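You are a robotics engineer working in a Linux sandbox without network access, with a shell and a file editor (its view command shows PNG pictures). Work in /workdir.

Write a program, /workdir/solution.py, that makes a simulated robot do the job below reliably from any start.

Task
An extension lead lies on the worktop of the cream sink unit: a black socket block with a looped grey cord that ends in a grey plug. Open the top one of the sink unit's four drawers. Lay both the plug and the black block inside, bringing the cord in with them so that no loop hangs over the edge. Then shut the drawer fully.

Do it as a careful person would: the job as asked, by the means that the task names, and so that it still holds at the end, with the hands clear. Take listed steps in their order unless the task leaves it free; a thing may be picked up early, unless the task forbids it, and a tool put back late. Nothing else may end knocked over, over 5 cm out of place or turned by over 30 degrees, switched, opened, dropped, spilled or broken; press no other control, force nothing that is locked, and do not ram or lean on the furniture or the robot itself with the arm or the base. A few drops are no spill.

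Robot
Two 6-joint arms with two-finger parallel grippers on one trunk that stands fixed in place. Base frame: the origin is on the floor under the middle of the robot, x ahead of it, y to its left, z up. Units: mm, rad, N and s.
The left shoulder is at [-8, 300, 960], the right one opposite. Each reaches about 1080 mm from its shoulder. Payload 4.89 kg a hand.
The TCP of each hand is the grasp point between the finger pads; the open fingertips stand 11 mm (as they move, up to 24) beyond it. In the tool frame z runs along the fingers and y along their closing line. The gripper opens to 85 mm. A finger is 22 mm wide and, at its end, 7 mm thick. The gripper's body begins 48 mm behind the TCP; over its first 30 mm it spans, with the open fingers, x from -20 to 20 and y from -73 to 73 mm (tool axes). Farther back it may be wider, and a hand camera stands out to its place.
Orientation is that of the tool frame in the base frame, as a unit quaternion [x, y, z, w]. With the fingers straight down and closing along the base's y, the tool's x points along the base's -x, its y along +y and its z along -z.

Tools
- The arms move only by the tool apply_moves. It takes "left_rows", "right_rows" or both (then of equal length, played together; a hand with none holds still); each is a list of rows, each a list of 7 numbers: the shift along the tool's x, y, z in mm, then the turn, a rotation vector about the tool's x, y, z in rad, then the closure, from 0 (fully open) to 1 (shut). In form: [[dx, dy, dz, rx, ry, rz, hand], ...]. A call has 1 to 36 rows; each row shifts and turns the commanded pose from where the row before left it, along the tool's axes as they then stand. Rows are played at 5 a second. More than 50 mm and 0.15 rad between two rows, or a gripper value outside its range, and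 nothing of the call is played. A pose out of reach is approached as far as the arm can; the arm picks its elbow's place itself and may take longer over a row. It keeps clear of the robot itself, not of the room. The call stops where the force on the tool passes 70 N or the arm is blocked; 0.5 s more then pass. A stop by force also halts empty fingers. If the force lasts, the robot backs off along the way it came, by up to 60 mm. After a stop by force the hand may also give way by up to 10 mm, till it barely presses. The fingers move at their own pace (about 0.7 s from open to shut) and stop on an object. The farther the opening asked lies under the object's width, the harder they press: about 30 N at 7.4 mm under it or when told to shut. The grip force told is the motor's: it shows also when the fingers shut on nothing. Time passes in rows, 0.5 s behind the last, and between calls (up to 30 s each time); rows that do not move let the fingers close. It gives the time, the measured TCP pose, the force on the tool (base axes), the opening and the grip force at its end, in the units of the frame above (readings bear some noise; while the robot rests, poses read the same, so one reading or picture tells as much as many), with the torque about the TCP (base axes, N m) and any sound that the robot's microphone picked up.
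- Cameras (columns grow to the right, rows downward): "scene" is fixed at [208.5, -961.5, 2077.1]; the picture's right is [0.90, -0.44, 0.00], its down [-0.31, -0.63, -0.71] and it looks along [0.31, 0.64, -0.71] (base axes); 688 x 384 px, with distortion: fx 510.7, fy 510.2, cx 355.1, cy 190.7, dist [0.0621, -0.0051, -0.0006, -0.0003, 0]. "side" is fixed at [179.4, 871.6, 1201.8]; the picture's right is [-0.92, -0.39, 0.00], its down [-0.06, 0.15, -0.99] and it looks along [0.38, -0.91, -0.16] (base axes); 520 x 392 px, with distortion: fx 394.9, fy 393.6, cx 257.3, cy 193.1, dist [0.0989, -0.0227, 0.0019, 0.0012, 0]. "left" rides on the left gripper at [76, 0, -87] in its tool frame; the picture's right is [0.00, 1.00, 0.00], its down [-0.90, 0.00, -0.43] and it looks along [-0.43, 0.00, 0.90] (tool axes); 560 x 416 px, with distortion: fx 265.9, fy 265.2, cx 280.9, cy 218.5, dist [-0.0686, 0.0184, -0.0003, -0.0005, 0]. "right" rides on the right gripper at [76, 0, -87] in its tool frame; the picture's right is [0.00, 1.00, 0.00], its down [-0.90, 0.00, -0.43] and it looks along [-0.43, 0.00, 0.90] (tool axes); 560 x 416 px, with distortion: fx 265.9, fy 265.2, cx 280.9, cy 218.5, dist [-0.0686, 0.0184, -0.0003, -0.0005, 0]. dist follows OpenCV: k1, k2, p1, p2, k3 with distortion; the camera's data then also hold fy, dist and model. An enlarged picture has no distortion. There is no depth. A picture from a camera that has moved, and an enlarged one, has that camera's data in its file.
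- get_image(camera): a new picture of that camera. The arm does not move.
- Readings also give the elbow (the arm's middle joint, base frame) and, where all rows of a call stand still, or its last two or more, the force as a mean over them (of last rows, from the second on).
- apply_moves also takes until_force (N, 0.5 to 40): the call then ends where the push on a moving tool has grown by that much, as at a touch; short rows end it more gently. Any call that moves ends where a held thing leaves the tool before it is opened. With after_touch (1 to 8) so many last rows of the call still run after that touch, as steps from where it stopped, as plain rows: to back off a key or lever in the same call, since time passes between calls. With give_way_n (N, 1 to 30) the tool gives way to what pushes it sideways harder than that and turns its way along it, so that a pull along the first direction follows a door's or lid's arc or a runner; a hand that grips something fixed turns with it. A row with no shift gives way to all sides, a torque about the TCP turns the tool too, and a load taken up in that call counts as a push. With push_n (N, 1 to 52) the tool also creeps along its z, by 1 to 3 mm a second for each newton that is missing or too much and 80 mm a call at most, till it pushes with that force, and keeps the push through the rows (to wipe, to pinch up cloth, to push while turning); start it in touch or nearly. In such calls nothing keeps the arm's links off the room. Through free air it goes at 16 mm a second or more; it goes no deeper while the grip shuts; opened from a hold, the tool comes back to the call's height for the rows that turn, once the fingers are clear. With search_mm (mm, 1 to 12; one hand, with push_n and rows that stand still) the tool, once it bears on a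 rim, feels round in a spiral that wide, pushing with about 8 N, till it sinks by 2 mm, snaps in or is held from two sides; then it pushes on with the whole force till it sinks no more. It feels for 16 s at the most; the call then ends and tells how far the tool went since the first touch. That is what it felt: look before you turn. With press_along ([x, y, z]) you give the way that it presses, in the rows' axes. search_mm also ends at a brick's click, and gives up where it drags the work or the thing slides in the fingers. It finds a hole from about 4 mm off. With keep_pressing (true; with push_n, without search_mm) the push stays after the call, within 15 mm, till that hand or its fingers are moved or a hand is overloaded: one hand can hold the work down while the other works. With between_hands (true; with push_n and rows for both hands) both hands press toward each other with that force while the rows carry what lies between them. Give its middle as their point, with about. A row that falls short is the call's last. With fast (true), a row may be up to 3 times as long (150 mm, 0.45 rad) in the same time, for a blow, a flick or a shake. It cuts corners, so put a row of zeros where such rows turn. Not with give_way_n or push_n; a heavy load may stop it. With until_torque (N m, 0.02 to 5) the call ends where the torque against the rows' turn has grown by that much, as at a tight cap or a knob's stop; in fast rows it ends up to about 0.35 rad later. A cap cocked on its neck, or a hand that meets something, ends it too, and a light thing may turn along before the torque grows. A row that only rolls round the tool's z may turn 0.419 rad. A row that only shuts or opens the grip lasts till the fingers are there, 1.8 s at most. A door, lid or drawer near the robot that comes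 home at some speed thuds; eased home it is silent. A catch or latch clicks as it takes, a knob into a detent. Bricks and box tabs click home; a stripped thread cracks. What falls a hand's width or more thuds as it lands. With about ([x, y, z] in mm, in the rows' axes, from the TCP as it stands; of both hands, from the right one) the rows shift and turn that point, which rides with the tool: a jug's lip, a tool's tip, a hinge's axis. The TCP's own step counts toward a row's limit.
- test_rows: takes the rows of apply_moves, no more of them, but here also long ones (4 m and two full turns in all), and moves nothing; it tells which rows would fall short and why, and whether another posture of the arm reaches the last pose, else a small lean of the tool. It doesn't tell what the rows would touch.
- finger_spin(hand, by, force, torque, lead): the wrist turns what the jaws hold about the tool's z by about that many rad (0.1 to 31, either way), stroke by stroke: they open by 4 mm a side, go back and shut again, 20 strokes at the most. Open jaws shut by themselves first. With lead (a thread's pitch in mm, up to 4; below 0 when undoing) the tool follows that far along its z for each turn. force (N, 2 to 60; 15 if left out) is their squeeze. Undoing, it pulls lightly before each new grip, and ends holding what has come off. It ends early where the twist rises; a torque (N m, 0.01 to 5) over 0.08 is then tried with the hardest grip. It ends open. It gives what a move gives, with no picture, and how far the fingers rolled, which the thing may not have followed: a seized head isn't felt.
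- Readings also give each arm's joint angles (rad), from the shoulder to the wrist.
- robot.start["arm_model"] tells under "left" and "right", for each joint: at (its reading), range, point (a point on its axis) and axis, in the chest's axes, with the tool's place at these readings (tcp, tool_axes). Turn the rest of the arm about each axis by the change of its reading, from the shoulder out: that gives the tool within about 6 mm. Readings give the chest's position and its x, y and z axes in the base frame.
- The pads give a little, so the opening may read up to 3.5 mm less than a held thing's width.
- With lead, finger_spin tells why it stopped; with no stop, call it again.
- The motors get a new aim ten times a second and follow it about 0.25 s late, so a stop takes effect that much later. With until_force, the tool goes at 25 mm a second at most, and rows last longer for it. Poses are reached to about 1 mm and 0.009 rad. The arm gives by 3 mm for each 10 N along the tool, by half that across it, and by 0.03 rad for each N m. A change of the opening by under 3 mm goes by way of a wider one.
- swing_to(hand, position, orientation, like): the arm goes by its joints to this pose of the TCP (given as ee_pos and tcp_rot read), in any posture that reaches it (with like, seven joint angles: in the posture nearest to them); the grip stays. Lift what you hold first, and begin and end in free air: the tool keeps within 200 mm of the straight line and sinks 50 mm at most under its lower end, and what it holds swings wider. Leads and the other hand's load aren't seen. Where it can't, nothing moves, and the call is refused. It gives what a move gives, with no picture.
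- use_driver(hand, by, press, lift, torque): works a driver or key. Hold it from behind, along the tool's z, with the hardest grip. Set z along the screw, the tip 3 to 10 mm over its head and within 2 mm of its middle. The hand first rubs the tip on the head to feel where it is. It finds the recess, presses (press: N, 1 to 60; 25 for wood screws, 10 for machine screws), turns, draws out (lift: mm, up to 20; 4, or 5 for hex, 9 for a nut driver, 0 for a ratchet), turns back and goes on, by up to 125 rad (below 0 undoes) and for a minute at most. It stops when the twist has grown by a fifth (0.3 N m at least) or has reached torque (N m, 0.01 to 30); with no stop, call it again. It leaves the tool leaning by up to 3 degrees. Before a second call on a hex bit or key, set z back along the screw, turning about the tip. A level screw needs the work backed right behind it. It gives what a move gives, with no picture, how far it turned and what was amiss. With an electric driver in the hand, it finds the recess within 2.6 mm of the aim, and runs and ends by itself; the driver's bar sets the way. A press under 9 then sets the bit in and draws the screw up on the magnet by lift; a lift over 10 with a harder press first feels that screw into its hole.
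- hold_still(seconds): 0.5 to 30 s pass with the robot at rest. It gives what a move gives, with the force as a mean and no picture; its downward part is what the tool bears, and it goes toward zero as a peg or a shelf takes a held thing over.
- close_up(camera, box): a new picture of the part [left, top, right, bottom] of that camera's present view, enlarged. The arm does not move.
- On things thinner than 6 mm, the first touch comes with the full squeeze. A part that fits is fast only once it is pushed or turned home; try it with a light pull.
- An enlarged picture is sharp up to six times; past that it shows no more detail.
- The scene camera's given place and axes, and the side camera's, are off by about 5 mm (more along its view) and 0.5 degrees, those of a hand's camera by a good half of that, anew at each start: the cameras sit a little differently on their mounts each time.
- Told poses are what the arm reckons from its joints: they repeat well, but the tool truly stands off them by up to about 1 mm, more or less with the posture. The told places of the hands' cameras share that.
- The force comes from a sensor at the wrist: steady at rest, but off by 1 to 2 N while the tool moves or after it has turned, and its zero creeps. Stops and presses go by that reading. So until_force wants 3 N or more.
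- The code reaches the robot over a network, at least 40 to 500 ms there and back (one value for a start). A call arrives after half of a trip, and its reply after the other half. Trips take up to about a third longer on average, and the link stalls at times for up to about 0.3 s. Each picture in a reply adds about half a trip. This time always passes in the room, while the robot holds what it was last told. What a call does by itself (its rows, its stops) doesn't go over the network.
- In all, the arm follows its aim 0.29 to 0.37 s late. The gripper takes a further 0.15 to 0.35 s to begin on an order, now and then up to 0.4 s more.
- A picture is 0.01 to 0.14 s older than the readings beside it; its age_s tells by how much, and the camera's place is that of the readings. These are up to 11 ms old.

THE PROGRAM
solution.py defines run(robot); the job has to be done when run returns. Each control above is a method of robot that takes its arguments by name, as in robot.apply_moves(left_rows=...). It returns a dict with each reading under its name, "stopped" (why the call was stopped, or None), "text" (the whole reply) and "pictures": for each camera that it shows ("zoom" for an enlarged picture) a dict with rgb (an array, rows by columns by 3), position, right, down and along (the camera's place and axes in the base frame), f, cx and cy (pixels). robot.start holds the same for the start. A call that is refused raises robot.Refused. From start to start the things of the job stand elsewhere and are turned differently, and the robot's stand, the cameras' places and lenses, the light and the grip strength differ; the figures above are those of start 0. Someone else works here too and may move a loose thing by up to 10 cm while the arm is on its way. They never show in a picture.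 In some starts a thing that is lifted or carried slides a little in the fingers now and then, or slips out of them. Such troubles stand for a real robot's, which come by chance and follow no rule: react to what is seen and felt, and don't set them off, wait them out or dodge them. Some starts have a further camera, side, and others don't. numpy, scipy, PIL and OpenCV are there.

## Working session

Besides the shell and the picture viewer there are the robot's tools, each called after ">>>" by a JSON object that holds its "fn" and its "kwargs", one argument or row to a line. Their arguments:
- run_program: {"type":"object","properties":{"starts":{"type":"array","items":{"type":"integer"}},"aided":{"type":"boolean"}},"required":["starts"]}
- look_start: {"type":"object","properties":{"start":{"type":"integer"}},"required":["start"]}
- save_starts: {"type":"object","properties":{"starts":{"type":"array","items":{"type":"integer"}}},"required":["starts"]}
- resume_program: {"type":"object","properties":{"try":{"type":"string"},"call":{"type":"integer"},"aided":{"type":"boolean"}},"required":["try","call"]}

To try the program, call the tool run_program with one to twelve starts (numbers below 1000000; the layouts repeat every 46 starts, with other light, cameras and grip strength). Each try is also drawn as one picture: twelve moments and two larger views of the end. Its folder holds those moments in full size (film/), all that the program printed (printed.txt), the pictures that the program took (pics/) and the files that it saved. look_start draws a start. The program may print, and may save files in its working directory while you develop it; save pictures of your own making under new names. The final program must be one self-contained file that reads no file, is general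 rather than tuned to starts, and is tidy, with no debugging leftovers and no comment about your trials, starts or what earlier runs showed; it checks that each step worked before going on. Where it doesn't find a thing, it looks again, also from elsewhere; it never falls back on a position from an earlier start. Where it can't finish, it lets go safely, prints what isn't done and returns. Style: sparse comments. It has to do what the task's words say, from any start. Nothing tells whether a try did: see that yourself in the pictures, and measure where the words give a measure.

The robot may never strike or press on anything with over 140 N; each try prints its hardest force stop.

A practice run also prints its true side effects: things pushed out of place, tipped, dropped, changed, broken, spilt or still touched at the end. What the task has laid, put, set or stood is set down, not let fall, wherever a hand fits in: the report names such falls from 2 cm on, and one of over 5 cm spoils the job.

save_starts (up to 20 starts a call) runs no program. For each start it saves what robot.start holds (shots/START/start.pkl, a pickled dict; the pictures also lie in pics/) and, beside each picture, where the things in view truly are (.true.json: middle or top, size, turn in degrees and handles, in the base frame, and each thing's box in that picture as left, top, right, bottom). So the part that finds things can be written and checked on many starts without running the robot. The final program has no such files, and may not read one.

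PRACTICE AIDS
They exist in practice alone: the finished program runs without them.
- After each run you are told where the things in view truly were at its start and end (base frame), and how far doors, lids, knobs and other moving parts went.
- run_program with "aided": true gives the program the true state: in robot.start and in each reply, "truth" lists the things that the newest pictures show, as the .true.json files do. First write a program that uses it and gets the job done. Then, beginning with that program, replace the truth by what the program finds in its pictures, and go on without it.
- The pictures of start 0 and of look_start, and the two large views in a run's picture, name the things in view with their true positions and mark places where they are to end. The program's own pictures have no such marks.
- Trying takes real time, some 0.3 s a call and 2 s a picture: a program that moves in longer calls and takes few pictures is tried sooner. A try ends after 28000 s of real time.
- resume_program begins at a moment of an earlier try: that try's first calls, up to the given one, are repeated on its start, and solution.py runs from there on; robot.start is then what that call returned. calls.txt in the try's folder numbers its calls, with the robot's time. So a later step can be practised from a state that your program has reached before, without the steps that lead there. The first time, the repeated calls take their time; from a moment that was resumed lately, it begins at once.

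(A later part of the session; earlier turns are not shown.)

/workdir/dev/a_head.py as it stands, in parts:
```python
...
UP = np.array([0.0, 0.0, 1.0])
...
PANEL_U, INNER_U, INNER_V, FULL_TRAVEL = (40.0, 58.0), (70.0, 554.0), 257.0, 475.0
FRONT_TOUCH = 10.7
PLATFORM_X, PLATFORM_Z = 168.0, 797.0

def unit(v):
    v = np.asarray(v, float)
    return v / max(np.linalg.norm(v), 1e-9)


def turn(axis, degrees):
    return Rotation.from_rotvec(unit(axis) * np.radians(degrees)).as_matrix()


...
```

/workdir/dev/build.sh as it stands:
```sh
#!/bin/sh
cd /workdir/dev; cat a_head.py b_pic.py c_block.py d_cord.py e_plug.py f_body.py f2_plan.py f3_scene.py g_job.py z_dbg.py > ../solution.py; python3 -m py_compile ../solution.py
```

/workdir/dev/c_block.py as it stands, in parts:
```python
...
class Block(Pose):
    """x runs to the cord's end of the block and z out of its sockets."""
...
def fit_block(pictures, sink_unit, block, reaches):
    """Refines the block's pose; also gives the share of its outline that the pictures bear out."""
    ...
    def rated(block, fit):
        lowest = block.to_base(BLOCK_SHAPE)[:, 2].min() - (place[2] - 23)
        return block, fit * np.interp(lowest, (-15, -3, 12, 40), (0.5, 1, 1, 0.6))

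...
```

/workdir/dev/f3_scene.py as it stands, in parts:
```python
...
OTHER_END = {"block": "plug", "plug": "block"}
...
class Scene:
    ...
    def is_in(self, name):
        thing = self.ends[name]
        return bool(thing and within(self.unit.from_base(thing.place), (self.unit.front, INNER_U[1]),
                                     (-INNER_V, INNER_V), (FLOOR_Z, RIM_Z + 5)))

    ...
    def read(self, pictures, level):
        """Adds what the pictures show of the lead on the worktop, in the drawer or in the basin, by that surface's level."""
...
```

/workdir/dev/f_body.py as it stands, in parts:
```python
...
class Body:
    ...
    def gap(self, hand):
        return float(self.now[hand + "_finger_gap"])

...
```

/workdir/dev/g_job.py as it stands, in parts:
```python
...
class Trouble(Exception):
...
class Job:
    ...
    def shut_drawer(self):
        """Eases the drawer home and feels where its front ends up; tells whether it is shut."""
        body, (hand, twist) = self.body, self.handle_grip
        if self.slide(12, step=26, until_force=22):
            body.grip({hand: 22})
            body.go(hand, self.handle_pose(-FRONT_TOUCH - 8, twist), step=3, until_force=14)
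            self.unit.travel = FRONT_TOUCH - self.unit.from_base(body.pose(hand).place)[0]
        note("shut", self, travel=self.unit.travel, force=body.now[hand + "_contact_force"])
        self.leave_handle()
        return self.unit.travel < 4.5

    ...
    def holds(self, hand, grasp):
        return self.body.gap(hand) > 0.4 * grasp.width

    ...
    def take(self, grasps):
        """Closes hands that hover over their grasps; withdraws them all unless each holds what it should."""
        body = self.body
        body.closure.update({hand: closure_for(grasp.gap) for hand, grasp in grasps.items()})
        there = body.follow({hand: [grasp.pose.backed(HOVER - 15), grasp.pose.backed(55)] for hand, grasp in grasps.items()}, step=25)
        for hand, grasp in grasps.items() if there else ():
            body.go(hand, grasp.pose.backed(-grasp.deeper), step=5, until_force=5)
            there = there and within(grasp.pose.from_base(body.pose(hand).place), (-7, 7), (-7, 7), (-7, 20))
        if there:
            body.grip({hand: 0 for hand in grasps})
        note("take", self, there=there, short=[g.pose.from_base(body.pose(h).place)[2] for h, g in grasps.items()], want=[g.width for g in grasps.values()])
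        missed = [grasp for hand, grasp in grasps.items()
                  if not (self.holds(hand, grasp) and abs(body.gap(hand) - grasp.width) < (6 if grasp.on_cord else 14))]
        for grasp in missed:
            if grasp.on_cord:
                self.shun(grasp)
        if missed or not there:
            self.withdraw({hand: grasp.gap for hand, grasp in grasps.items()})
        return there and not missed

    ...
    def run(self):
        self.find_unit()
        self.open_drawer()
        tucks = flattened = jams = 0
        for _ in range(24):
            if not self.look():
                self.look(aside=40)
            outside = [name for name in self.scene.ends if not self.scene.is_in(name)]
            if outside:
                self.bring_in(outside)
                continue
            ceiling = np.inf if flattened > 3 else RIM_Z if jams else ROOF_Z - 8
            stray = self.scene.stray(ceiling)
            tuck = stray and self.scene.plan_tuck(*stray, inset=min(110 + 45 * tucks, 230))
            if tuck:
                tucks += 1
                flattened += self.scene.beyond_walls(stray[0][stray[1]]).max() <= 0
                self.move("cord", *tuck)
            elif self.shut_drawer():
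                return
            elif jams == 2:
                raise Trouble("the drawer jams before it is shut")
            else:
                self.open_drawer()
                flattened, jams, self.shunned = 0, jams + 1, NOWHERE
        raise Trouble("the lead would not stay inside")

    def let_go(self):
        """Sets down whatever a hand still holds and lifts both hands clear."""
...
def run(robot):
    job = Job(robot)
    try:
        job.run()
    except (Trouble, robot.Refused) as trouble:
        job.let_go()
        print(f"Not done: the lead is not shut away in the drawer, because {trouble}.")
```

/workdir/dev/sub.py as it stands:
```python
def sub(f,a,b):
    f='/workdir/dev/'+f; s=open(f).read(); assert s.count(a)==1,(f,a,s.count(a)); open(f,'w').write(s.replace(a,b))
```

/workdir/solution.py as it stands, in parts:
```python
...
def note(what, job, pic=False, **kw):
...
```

```bash
cd /workdir/dev && cat c_block.py d_cord.py e_plug.py
```

```text
# ---------------------------------------------------------------- the block

def rounded(x0, x1, half_width, radius, heights):
    a = np.radians(np.arange(0, 360, 15) + 7.5)
    x = np.where(np.cos(a) > 0, x1 - radius, x0 + radius) + radius * np.cos(a)
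    y = np.sign(np.sin(a)) * (half_width - radius) + radius * np.sin(a)
    return np.vstack([np.column_stack([x, y, np.full_like(x, z)]) for z in heights])


BLOCK_SHAPE = np.vstack([rounded(-66.3, 66.3, 35, 18.5, (-19, 1.5)), rounded(-59, 59, 28, 12, (-23,)),
                         rounded(-60.5, 30, 20, 20, (21.5,)), rounded(32, 60, 18, 6, (22,)),
                         rounded(35, 57, 10, 2, (29.5,))])


class Block(Pose):
    """x runs to the cord's end of the block and z out of its sockets."""

    def moved(self, step):
        return Block(self.place + step[:3], Rotation.from_rotvec(step[3:]).as_matrix() @ self.axes)

    def gap_to(self, points):
        return np.linalg.norm(np.maximum(np.abs(self.from_base(points)) - [67.5, 36, 23], 0), axis=-1)

    def outline(self, picture, count=64):
        """Points of the shape on its outline in the picture, their pixels and the outward normals."""
        px = picture.project(self.to_base(BLOCK_SHAPE))
        hull = cv2.convexHull(px.astype(np.float32), returnPoints=False)[:, 0]
        hull = np.append(hull, hull[0])
        run = np.r_[0, np.cumsum(np.linalg.norm(np.diff(px[hull], axis=0), axis=1))]
        at = np.linspace(0, run[-1], count, endpoint=False)
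        points = np.column_stack([np.interp(at, run, BLOCK_SHAPE[hull, k]) for k in range(3)])
        px = picture.project(self.to_base(points))
        normals = (np.roll(px, -1, 0) - np.roll(px, 1, 0))[:, ::-1] * [1, -1]
        return points, px, normals / (np.linalg.norm(normals, axis=1, keepdims=True) + 1e-9)


def block_edges(pictures, sink_unit, block, reach):
    """Where each picture shows the block's outline, and how many points of it were in view."""
    matches, expected = [], 0
    for picture in pictures:
        if picture.depth(block.place) < 90:
            continue
        points, px, normals = block.outline(picture)
        scale = picture.focal[0] / picture.depth(block.place)
        offset, rise = picture.edge_near(px, normals, int(np.ceil(reach * scale)))
        found = px + offset[:, None] * normals
        shown = picture.shows(px, 6) & picture.shows(px + 6 * normals) & ~sink_unit.hides(picture, block.to_base(points) + 8 * UP)
        good = shown & (rise > 0.08) & (sample(picture.grey, found - 3 * normals) < 0.45)
        expected += shown.sum()
        matches.append((picture, points[good], found[good], normals[good] / scale))
    return matches, expected


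def fit_block(pictures, sink_unit, block, reaches):
    """Refines the block's pose; also gives the share of its outline that the pictures bear out."""
    def gaps(pose):
        return np.concatenate([((picture.project(pose.to_base(points)) - found) * normals).sum(1)
                               for picture, points, found, normals in matches] + [[]])

    size = np.diag([1, 1, 1, 0.02, 0.02, 0.02])
    for reach in reaches:
        matches, expected = block_edges(pictures, sink_unit, block, reach)
        for _ in range(3):
            now = gaps(block)
            slopes = np.column_stack([gaps(block.moved(0.1 * step)) - now for step in size]) / 0.1
            weighted = slopes.T / (1 + (4 * now / reach) ** 2)
            block = block.moved(size @ np.linalg.solve(weighted @ slopes + np.eye(6), -weighted @ now))
    return block, np.sum(1 / (1 + (gaps(block) / 1.2) ** 2)) / max(expected, 40)


def carve(pictures, sink_unit, points, image_of):
    """For each picture its values at these points; NaN where it, or all the others, cannot see them."""
    values = []
    for picture in pictures:
        px = picture.project(points)
        shown = picture.shows(px) & (picture.depth(points) > 60) & ~sink_unit.hides(picture, points)
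        values.append(np.where(shown, sample(image_of(picture), px), np.nan))
    return np.where(np.isfinite(values).sum(0) < 2, np.nan, values)


def place_block(pictures, sink_unit, place, yaw):
    """The best fit of the block from all the ways that it may lie at about this place and heading."""
    def rated(block, fit):
        lowest = block.to_base(BLOCK_SHAPE)[:, 2].min() - (place[2] - 23)
        return block, fit * np.interp(lowest, (-15, -3, 12, 40), (0.5, 1, 1, 0.6))

    tries = [Block(place + UP * lift, turn(UP, yaw + end) @ turn((1, 0, 0), roll)) for end in (0, 180)
             for roll, lift in ((0, 0), (180, 8), (130, 12), (-130, 12), (75, 15), (-75, 15))]
    def ranked(blocks, reaches):
        return sorted((rated(*fit_block(pictures, sink_unit, block, reaches)) for block in blocks), key=lambda fit: -fit[1])

    best = ranked([block for block, _ in ranked(tries, (16, 10, 6))[:5]], (6, 4, 4))[0]
    if best[1] < 0.25:
        return best
    slab = best[0].to_base((0, 0, -12))
    tries = [best[0].axes @ turn(UP, end) @ turn((1, 0, 0), roll) for end in (0, 180) for roll in (0, 22, -22)]
    tries = [Block(slab + 12 * axes[:, 2], axes) for axes in tries]
    return max(best, ranked(tries, (4, 4, 4))[0], key=lambda fit: fit[1])


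def find_block(pictures, sink_unit, plane):
    """The block, looked for near a level grid of points 5 mm apart, and how well it fits."""
    darkness = carve(pictures, sink_unit, plane, lambda picture: np.clip((0.6 - picture.grey) / 0.35, 0, 1))
    dark = (np.nansum(darkness, 0) / (np.isfinite(darkness).sum(0) + 0.3)) ** 3
    best = None, 0.0
    for _ in range(4):
        mass = cv2.GaussianBlur(dark, (0, 0), 5, borderType=cv2.BORDER_CONSTANT)
        if mass.max() < 0.1 or best[1] > 0.5:
            break
        place = plane[np.unravel_index(np.argmax(mass), mass.shape)]
        for _ in range(3):
            near = np.linalg.norm(plane - place, axis=2) < 85
            weights = (dark * near).ravel() + 1e-9
            place = np.average(plane.reshape(-1, 3), 0, weights)
        along = np.linalg.eigh(np.cov(plane.reshape(-1, 3)[:, :2].T, aweights=weights))[1][:, 1]
        best = max(best, place_block(pictures, sink_unit, place, azimuth(along)), key=lambda fit: fit[1])
        dark[near] = 0
    return best


# ---------------------------------------------------------------- the cord

def shifted(image, by):
    matrix = np.array([[1, 0, by[0]], [0, 1, by[1]]], float)
    return cv2.warpAffine(image, matrix, image.shape[1::-1], flags=cv2.INTER_LINEAR | cv2.WARP_INVERSE_MAP,
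                          borderMode=cv2.BORDER_REPLICATE)


def on_furniture(picture, sink_unit, px, across):
    """Which of these line pixels lie along a straight edge of the unit."""
    found = np.zeros(len(px), bool)
    for a, b, radius in sink_unit.edges():
        points = sink_unit.to_base(np.linspace(a, b, int(np.linalg.norm(np.subtract(a, b)) / 3) + 2))
        line = picture.project(points)
        ways = np.gradient(line, axis=0)
        shown = picture.inside(line, -20) & (picture.depth(points) > 60) & ~sink_unit.hides(picture, points + 8 * UP)
        if shown.any():
            gap, k = cKDTree(line[shown]).query(px)
            ways = ways[shown][k] / (np.linalg.norm(ways[shown][k], axis=1, keepdims=True) + 1e-9)
            found |= ((gap < 2 + radius * picture.focal[0] / picture.depth(points[shown][k]))
                      & (np.abs((ways * across).sum(1)) < 0.17))
    return found


def find_lines(picture, sink_unit):
    """Middle pixels of thin grey lines, and maps of the distance to them and of their angle."""
    y, x = np.mgrid[-9:10, -9:10]
    both = np.dstack([np.clip(picture.tint, -0.3, 2.5), picture.log])
    strength, angle = np.zeros_like(picture.log), np.zeros_like(picture.log)
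    for a in np.arange(12) * np.pi / 12:
        across = np.array([-np.sin(a), np.cos(a)])
        kernel = np.exp(-((x * np.cos(a) + y * np.sin(a)) / 3.5) ** 2 / 2 - (x * across[0] + y * across[1]) ** 2 / 1.5)
        smooth = cv2.filter2D(both, -1, kernel / kernel.sum())
        for half in (3.5, 5.5, 8.5):
            core = (smooth + shifted(smooth, across * half * 0.25) + shifted(smooth, -across * half * 0.25)) / 3
            one, other = shifted(smooth, across * half), shifted(smooth, -across * half)
            above, below = core - np.maximum(one, other), np.minimum(one, other) - core
            value = (np.maximum(above[..., 0], 0.7 * below[..., 0] * (core[..., 0] > 0.7)).clip(0) * (core[..., 0] < 1.7)
                     + below[..., 1].clip(0, 0.2) * np.interp(core[..., 0], (0.05, 0.25, 1.0, 1.4), (0, 1, 1, 0)))
            angle[value > strength] = a
            strength = np.maximum(strength, value, dtype=np.float32)
    doubled = cv2.GaussianBlur(strength[..., None] ** 2 * np.dstack([np.cos(2 * angle), np.sin(2 * angle)]), (0, 0), 2)
    angle = np.arctan2(doubled[..., 1], doubled[..., 0]) / 2
    strength = cv2.GaussianBlur(strength, (0, 0), 1.0)
    strength -= cv2.medianBlur((255 * strength.clip(0, 1)).astype(np.uint8), 25) * (1.3 / 255)
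    px = np.argwhere((strength > 0.09) & (picture.free > 0))[:, ::-1]
    across = np.column_stack([-np.sin(angle[px[:, 1], px[:, 0]]), np.cos(angle[px[:, 1], px[:, 0]])])
    peak = np.all([sample(strength, px) >= sample(strength, px + k * across) for k in (-2, -1, 1, 2)], 0)
    px, across = px[peak], across[peak]
    px = px[~on_furniture(picture, sink_unit, px, across)]
    middles = np.zeros(strength.shape, np.uint8)
    middles[px[:, 1], px[:, 0]] = 1
    count, labels = cv2.connectedComponents(cv2.dilate(middles, np.ones((2, 2))))
    middles &= ndimage.sum(strength * middles, labels, np.arange(count))[labels] > 3.5
    return np.argwhere(middles)[:, ::-1].astype(float), cv2.distanceTransform(1 - middles, cv2.DIST_L2, 5), doubled


def line_planes(picture, doubled, px):
    """Normals of the planes through the camera that hold the picture's lines at these pixels."""
    value = sample(doubled, px)
    angle = np.arctan2(value[:, 1], value[:, 0]) / 2
    normals = np.cross(picture.rays(px), picture.rays(px + np.column_stack([np.cos(angle), np.sin(angle)])))
    return normals / np.linalg.norm(normals, axis=1, keepdims=True)


def find_cord(pictures, sink_unit, heights, allowed):
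    """Points on thin lines that the pictures agree on, and the lines' directions there."""
    lines = [find_lines(picture, sink_unit) for picture in pictures]
    found = []
    for index, own in enumerate(pictures):
        starts = lines[index][0][::2]
        if not len(starts):
            continue
        points = np.stack([own.at_height(starts, z) for z in heights], 1).reshape(-1, 3)
        ray = np.repeat(np.arange(len(starts)), len(heights))
        keep = allowed(points)
        points, ray = points[keep], ray[keep]
        if not len(points):
            continue
        pixels = [picture.project(points) for picture in pictures]
        shown = np.array([picture.shows(px) for picture, px in zip(pictures, pixels)])
        near = shown * np.array([np.exp(-(sample(line[1], px) * picture.depth(points) / picture.focal[0] / 5) ** 2)
                                 for picture, px, line in zip(pictures, pixels, lines)])
        keep = near.sum(0) > 2.2
        if not keep.any():
            continue
        points, ray = points[keep], ray[keep]
        shown = shown[:, keep] & ~np.array([sink_unit.hides(picture, points) for picture in pictures])
        near = near[:, keep] * shown * shown[index]
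        planes = np.array([line_planes(picture, line[2], np.clip(px[keep], -50, 700))
                           for picture, px, line in zip(pictures, pixels, lines)])
        ways = np.linalg.eigh(np.einsum("vn,vni,vnj->nij", near, planes, planes))[1][..., 0]
        votes = (near * np.exp(-(np.einsum("vni,ni->vn", planes, ways) / 0.2) ** 2)).sum(0)
        score = votes - 0.5 * shown.sum(0)
        order = np.lexsort((-score, ray))
        best = order[np.r_[True, np.diff(ray[order]) > 0]]
        best = best[(score[best] > 0) & (votes[best] > 2.2)]
        found.append(np.column_stack([points[best], ways[best], np.full(len(best), index)]))
    found = np.vstack(found + [np.zeros((0, 7))])
    near = cKDTree(found[:, :3]).query_ball_point(found[:, :3], 6.0)
    found = found[np.array([len(set(found[others, 6])) >= 3 for others in near], bool)]
    return chain_up(found[:, :3], found[:, 3:6])


def chain_up(points, ways, step=8.0):
    """Follows the points along their directions; gives the longer runs as rows of evenly spaced points."""
    if not len(points):
        return []
    tree, unused = cKDTree(points), np.ones(len(points), bool)
    chains = []
    for seed in np.argsort(-tree.query_ball_point(points, 8.0, return_length=True)):
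        if not unused[seed]:
            continue
        halves, hits = [], 0
        for way in (ways[seed], -ways[seed]):
            place, half, missed = points[seed], [], 0
            while missed <= 2:
                ahead = place + way * step
                near = np.array(tree.query_ball_point(ahead, 7.0 + missed), int)
                near = near[unused[near] & (np.abs(ways[near] @ way) > 0.7)]
                missed = missed + 1 if len(near) < 3 else 0
                if not missed:
                    own = unit(np.sign(ways[near] @ way) @ ways[near])
                    aside = points[near].mean(0) - ahead
                    ahead = ahead + aside - own * np.dot(aside, own)
                    unused[near[(points[near] - ahead) @ own < 0]] = False
                    way, hits = unit(own + 0.5 * unit(ahead - place)), hits + 1
                place = ahead
                half.append(place)
            halves.append(half[:-missed])
        unused[seed] = False
        chain = np.array(halves[0][::-1] + [points[seed]] + halves[1])
        if hits >= max(4, 0.6 * len(chain)):
            unused[np.concatenate(tree.query_ball_point(chain, 6.0)).astype(int)] = False
            chains.append(ndimage.gaussian_filter1d(chain, 0.7, axis=0, mode="nearest"))
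    return chains


def attached(chains, ends, reach=90.0):
    """The chains that hang together with the lead's ends, with gaps up to reach, and all the long ones."""
    kept, rest = [chain for chain in chains if len(chain) > 15], [chain for chain in chains if len(chain) <= 15]
    while rest:
        tree = cKDTree(np.vstack([*ends, *(chain[[0, -1]] for chain in kept)]))
        near = [tree.query(chain[[0, -1]])[0].min() < reach for chain in rest]
        if not any(near):
            break
        kept += [chain for chain, close in zip(rest, near) if close]
        rest = [chain for chain, close in zip(rest, near) if not close]
    return kept


# ---------------------------------------------------------------- the plug

PLUG_RADIUS = 17.0
BLOB_RADII = np.array([5.0, 7.0, 10.0, 14.0, 20.0, 28.0])


def blob_maps(picture):
    """For each of BLOB_RADII, how much a grey patch of that radius stands out on the ground around each pixel."""
    grey = np.where(picture.tint > 4, 0, np.maximum(picture.tint, -0.6 * picture.tint - 0.5).clip(0, 1.6))
    out = np.hypot(*np.mgrid[-12:13, -12:13])
    maps = []
    for radius in BLOB_RADII:
        small, known = (cv2.resize(image.astype(np.float32), None, fx=5 / radius, fy=5 / radius,
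                                   interpolation=cv2.INTER_AREA) for image in (grey, picture.ground))
        thick = cv2.morphologyEx(small, cv2.MORPH_OPEN, cv2.getStructuringElement(cv2.MORPH_ELLIPSE, (5, 5)))

        def mean_in(image, kernel, least):
            total, area = (cv2.filter2D(k, -1, kernel / kernel.sum(), borderType=cv2.BORDER_CONSTANT)
                           for k in (image * known, known))
            return total / np.maximum(area, least)

        value = mean_in((small + 2 * thick) / 3, out <= 4, 0.6) - 1.3 * mean_in(thick, (out > 8) & (out <= 12), 0.2)
        maps.append(cv2.resize(value, (picture.width, picture.height)))
    return maps


def find_plug(pictures, sink_unit, heights, allowed):
    """The plug's place, and how well the pictures agree on it."""
    maps = [blob_maps(picture) for picture in pictures]

    def score(points):
        total, count = 0.0, 0
        for picture, own in zip(pictures, maps):
            px, depth = picture.project(points), np.maximum(picture.depth(points), 1)
            shown = picture.shows(px, 6) & (depth > 60) & ~sink_unit.hides(picture, points)
            size = np.abs(np.log(PLUG_RADIUS * picture.focal[0] / depth / BLOB_RADII[:, None])).argmin(0)
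            total, count = total + shown * np.choose(size, [sample(one, px) for one in own]).clip(0, 1), count + shown
        return total / np.maximum(count + 0.5, 3) * allowed(points)

    rays = [np.zeros((1, 3))]
    for picture, own in zip(pictures, maps):
        best = np.max(own, 0) * picture.free
        px = np.argwhere((best == cv2.dilate(best, np.ones((15, 15)))) & (best > 0.35))[:, ::-1]
        rays += [picture.at_height(px, z) for z in heights if len(px)]
    rays = np.vstack(rays)
    place = rays[np.argmax(score(rays))]
    for _ in range(2):
        around = place + np.mgrid[-12:13:3, -12:13:3, -18:19:3].reshape(3, -1).T
        values = score(around)
        place = np.average(around, 0, np.maximum(values - 0.85 * values.max(), 1e-9))
    return place, values.max()


def cord_exit(pictures, place, chains):
    """The heading at which the cord leaves the plug."""
    ways = np.array([(turn(UP, a) @ turn((0, 1, 0), dip))[:, 0] for a in range(0, 360, 10) for dip in (-10, 5, 20, 35)])
    spokes = place + ways[:, None] * np.array([[25], [30], [35], [40]])
    votes = 0
    for picture in pictures:
        px = picture.project(spokes)
        clear = np.linalg.norm(np.cross(spokes - place, unit(place - picture.place)), axis=-1) > 25
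        ground = picture.shows(px) & (sample(picture.ground, px) > 0)
        if ground.any():
            tint = sample(picture.tint, px)
            votes = votes + clear * ground * ((tint - np.median(tint[ground])).clip(0, 0.6) - 0.15)
    votes = np.broadcast_to(votes, spokes.shape[:2]).sum(1).reshape(36, -1).max(1)
    for chain in chains:
        out, along = chain - place, np.gradient(chain, axis=0)
        far = np.linalg.norm(out, axis=1) + 1e-9
        radial = np.abs((out * along).sum(1)) > 0.85 * far * np.linalg.norm(along, axis=1)
        for way in out[radial & (far > 24) & (far < 60)]:
            votes[int(round(azimuth(way) / 10)) % 36] += min(len(chain), 12) / 3
    return 10 * np.argmax(ndimage.gaussian_filter1d(votes, 0.8, mode="wrap"))
```

```bash
cd /workdir/dev && python3 - <<'EOF'
from sub import sub
sub('g_job.py','''                  if not (self.holds(hand, grasp) and abs(body.gap(hand) - grasp.width) < (6 if grasp.on_cord else 14))]''',
'''                  if not (self.holds(hand, grasp) and -14 < body.gap(hand) - grasp.width < (2 if grasp.on_cord else 14))]''')
sub('g_job.py','return self.unit.travel < 4.5','return self.unit.travel < SHUT')
sub('a_head.py','FRONT_TOUCH = 10.7\n','FRONT_TOUCH, SHUT = 10.7, 4.5\n')
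sub('g_job.py','''        raise Trouble("the lead would not stay inside")
''','''        raise Trouble("the lead would not go in and stay in")

    def undone(self):
        left = [f"the {name} is not in the drawer" for name in OTHER_END if not (self.scene and self.scene.is_in(name))]
        return left + ["the drawer is not shut"] * bool(self.unit and self.unit.travel >= SHUT)
''')
sub('g_job.py','''    except (Trouble, robot.Refused) as trouble:
        job.let_go()
        print(f"Not done: the lead is not shut away in the drawer, because {trouble}.")''','''    except (Trouble, robot.Refused) as trouble:
        job.let_go()
        print(f"Not done: {', '.join(job.undone())}. Reason: {trouble}.")''')
sub('c_block.py','''        return block, fit * np.interp(lowest, (-15, -3, 12, 40), (0.5, 1, 1, 0.6))

    tries = [Block(place + UP * lift, turn(UP, yaw + end) @ turn((1, 0, 0), roll)) for end in (0, 180)
             for roll, lift in ((0, 0), (180, 8), (130, 12), (-130, 12), (75, 15), (-75, 15))]
    def ranked(blocks, reaches):
        return sorted((rated(*fit_block(pictures, sink_unit, block, reaches)) for block in blocks), key=lambda fit: -fit[1])

''','''        return block, fit * np.interp(lowest, (-15, -3, 12, 40), (0.5, 1, 1, 0.6))

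    def ranked(blocks, reaches):
        return sorted((rated(*fit_block(pictures, sink_unit, block, reaches)) for block in blocks), key=lambda fit: -fit[1])

    tries = [Block(place + UP * lift, turn(UP, yaw + end) @ turn((1, 0, 0), roll)) for end in (0, 180)
             for roll, lift in ((0, 0), (180, 8), (130, 12), (-130, 12), (75, 15), (-75, 15))]
''')
sub('d_cord.py','"""Points on thin lines that the pictures agree on, and the lines\' directions there."""','"""Chains of points along the thin lines that the pictures agree on."""')
EOF
cat > final.sh <<'EOF'
#!/bin/sh
cd /workdir/dev
cat a_head.py b_pic.py c_block.py d_cord.py e_plug.py f_body.py f2_plan.py f3_scene.py g_job.py | grep -v '^ *note(' | python3 -c "
import sys,re
s=sys.stdin.read()
s=re.sub(r'\n{4,}','\n\n\n',s)
s=re.sub(r'([^\n])\n\n(# -{20,}|def |class )',r'\1\n\n\n\2',s)
sys.stdout.write(s)" > ../solution.py
python3 -m py_compile ../solution.py
EOF
chmod +x final.sh; ./final.sh; cd ..; wc -l solution.py; grep -n "note\|_pics\|open(\|print" solution.py; python3 -m pyflakes solution.py 2>&1 | head; python3 - <<'EOF'
import re,collections
s=open('/workdir/solution.py').read()
words=collections.Counter(re.findall(r'[A-Za-z_][A-Za-z_0-9]*',s))
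print('once:',[w for w in set(re.findall(r'def (\w+)',s)+re.findall(r'\b[A-Z][A-Z_]{2,}\b',s)+re.findall(r'self\.(\w+)',s)) if words[w]<2])
L=s.split('\n'); print(collections.Counter(min(len(l)//10*10,150) for l in L if len(l)>119))
for n,l in enumerate(L):
    if len(l)>128: print(n+1,len(l),l.strip()[:90])
EOF
```

```text
1805 solution.py
1805:        print(f"Not done: {', '.join(job.undone())}. Reason: {trouble}.")
python3.13: No module named pyflakes
once: ['INTER_AREA', 'WARP_INVERSE_MAP', 'MORPH_ELLIPSE']
Counter({120: 34, 130: 8, 140: 2})
420 130 shown = picture.shows(px, 6) & picture.shows(px + 6 * normals) & ~sink_unit.hides(picture,
748 132 rise = np.arctan2(bend[2], bend @ out) + np.arccos(min((UPPER_ARM ** 2 - FOREARM ** 2 + sp
852 129 return self.play(rows, **options) and all(np.linalg.norm(self.pose(hand).place - last[hand
1165 133 passing = [grasp.pose.toward(up, 0.5)] + [up.toward(across, share).shifted(-8 * UP) for sh
1191 131 if np.linalg.norm(chain[k] - plug) > 44 and self.shunned.query(chain[k])[0] > 30), key=lam
1329 132 return [(-side * np.clip(leaning, -30, 30) / 20, peak * [1, 1, 0] + side * (peak[2] - FLOO
1334 132 costs = np.min([cost + np.linalg.norm(places - aim, axis=1) / 30 for cost, aim in self.tuc
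1376 129 hand, [grasp for far, chain, k in spots[first:first + 8] for grasp in cord_grasps(chain, k
1400 130 takers = {name: (hand,) for hand, name in zip(HANDS, self.left_to_right(names))} if len(na
1606 134 there = body.follow({hand: [grasp.pose.backed(HOVER - 15), grasp.pose.backed(55)] for hand
1646 140 new, sure = find_block(pictures, self.unit, self.unit.grid((u - 150, u + 150), (v - 150, v
1666 142 if not shift.any() or hands_apart(slid) < 20 or not all(self.scene.fits(hand, slid[hand], 
```

```bash
cd /workdir/dev && for f in a_head b_pic c_block d_cord e_plug f_body f2_plan f3_scene g_job; do awk -v f=$f 'length>120 && $0 !~ /^ *note\(/ {print f":"NR":"$0}' $f.py; done
```

```text
c_block:49:        shown = picture.shows(px, 6) & picture.shows(px + 6 * normals) & ~sink_unit.hides(picture, block.to_base(points) + 8 * UP)
c_block:90:        return sorted((rated(*fit_block(pictures, sink_unit, block, reaches)) for block in blocks), key=lambda fit: -fit[1])
d_cord:40:            value = (np.maximum(above[..., 0], 0.7 * below[..., 0] * (core[..., 0] > 0.7)).clip(0) * (core[..., 0] < 1.7)
f_body:30:    rise = np.arctan2(bend[2], bend @ out) + np.arccos(min((UPPER_ARM ** 2 - FOREARM ** 2 + span ** 2) / (2 * UPPER_ARM * span), 1))
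f_body:134:        return self.play(rows, **options) and all(np.linalg.norm(self.pose(hand).place - last[hand].place) < 12 for hand in ways)
f2_plan:90:    bent = local + np.outer(share, (span - apart, 0, 0)) + np.outer(np.sin(np.pi * share), (0, side * (new_bow - bow), 0))
f3_scene:64:            free = np.interp(self.block_gap(points), (7, 8, 40, 90), (0, 0.75, 0.75, 1)) * (self.others.query(points)[0] > 15)
f3_scene:71:        """Adds what the pictures show of the lead on the worktop, in the drawer or in the basin, by that surface's level."""
f3_scene:87:            return room(points) & (self.block_gap(points) > 0) & (self.others.query(points, distance_upper_bound=20)[0] > 12)
f3_scene:117:        """The lowest way from a grasp up, across and down to a pose that leaves the hand room; None if there is none."""
f3_scene:121:            passing = [grasp.pose.toward(up, 0.5)] + [up.toward(across, share).shifted(-8 * UP) for share in np.linspace(0.1, 1, 10)]
f3_scene:146:        return sorted(((np.linalg.norm(chain[k] - start), chain, k) for chain in self.chains for k in range(1, len(chain), 3)
f3_scene:147:                       if np.linalg.norm(chain[k] - plug) > 44 and self.shunned.query(chain[k])[0] > 30), key=lambda spot: spot[0])
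f3_scene:172:            options = [(abs(more) / 40 + abs(best - back) / 60, pose.turned(upright + 1e-6, back).turned(UP, more, place))
f3_scene:227:            return sum((np.maximum(60 - others.query((cord + k * shift)[:, :2])[0], 0) ** 2).sum() for k in (0.2, 0.5, 1))
f3_scene:251:                if all(hands_apart(stage) > 20 and all(self.fits(hand, stage[hand], 70) for hand in stage) for stage in stages):
f3_scene:265:        """The chain and points of the worst stretch out of the drawer or over the ceiling, which is lower by the walls."""
f3_scene:283:            return [(0.0, np.clip(peak, (self.unit.front + inset, inset - INNER_V, 0), (-0.7 * inset, INNER_V - inset, 0)))]
f3_scene:287:        return [(-side * np.clip(leaning, -30, 30) / 20, peak * [1, 1, 0] + side * (peak[2] - FLOOR_Z) * aside) for side in (1, -1)]
f3_scene:292:        costs = np.min([cost + np.linalg.norm(places - aim, axis=1) / 30 for cost, aim in self.tuck_aims(chain, indices, inset)], 0)
f3_scene:315:        """The nearest place on the worktop where one of these hands can take an end; in the drawer for one that hangs at it."""
f3_scene:321:        cost = (np.linalg.norm((spots - place)[:, :2], axis=1) / 100 + np.maximum(170 - self.others.query(spots)[0], 0) / 20
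f3_scene:334:                hand, [grasp for far, chain, k in spots[first:first + 8] for grasp in cord_grasps(chain, k, far / 40)], True, 8)]
f3_scene:358:        takers = {name: (hand,) for hand, name in zip(HANDS, self.left_to_right(names))} if len(names) == 2 else {names[0]: HANDS}
f3_scene:359:        stuck = [name for name in names if self.in_basin(name) or not any(self.grasps_of(hand, name) for hand in takers[name])]
g_job:75:            scene = self.scene = scene or Scene(self.unit, self.scene.others if self.scene else cKDTree(NOWHERE), self.shunned)
g_job:197:        there = body.follow({hand: [grasp.pose.backed(HOVER - 15), grasp.pose.backed(55)] for hand, grasp in grasps.items()}, step=25)
g_job:205:                  if not (self.holds(hand, grasp) and -14 < body.gap(hand) - grasp.width < (2 if grasp.on_cord else 14))]
g_job:226:        """Brings the hands over their grasps and looks again; tells whether the ends are there, and turned as before."""
g_job:239:                new, sure = find_block(pictures, self.unit, self.unit.grid((u - 150, u + 150), (v - 150, v + 150), min(z, TOP_Z + 23), 5.0))
g_job:241:                    new, sure = max((fit_block(pictures + scene.pictures, self.unit, block, (6, 4, 4)) for block in (old, new)),
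g_job:245:                place, sure = scene.plug_in(pictures, TOP_Z, lambda points: np.linalg.norm(points - old.place, axis=-1) < 150)
g_job:251:            grasp.pose = grasp.pose.turned(UP, spin, old.place).shifted((new.place - old.place) * [1, 1, name == "block"])
g_job:261:        if not shift.any() or hands_apart(slid) < 20 or not all(self.scene.fits(hand, slid[hand], moves[hand].grasp.width) for hand in moves):
g_job:267:        """Carries the held ends into the drawer, or back where one slips or rolls over the worktop, and sets them down."""
g_job:335:        wide = (gap for gap in (70, 48) if gap > grasp.let_go and self.scene.fits(hand, body.pose(hand), gap, grasp.on_cord))
```

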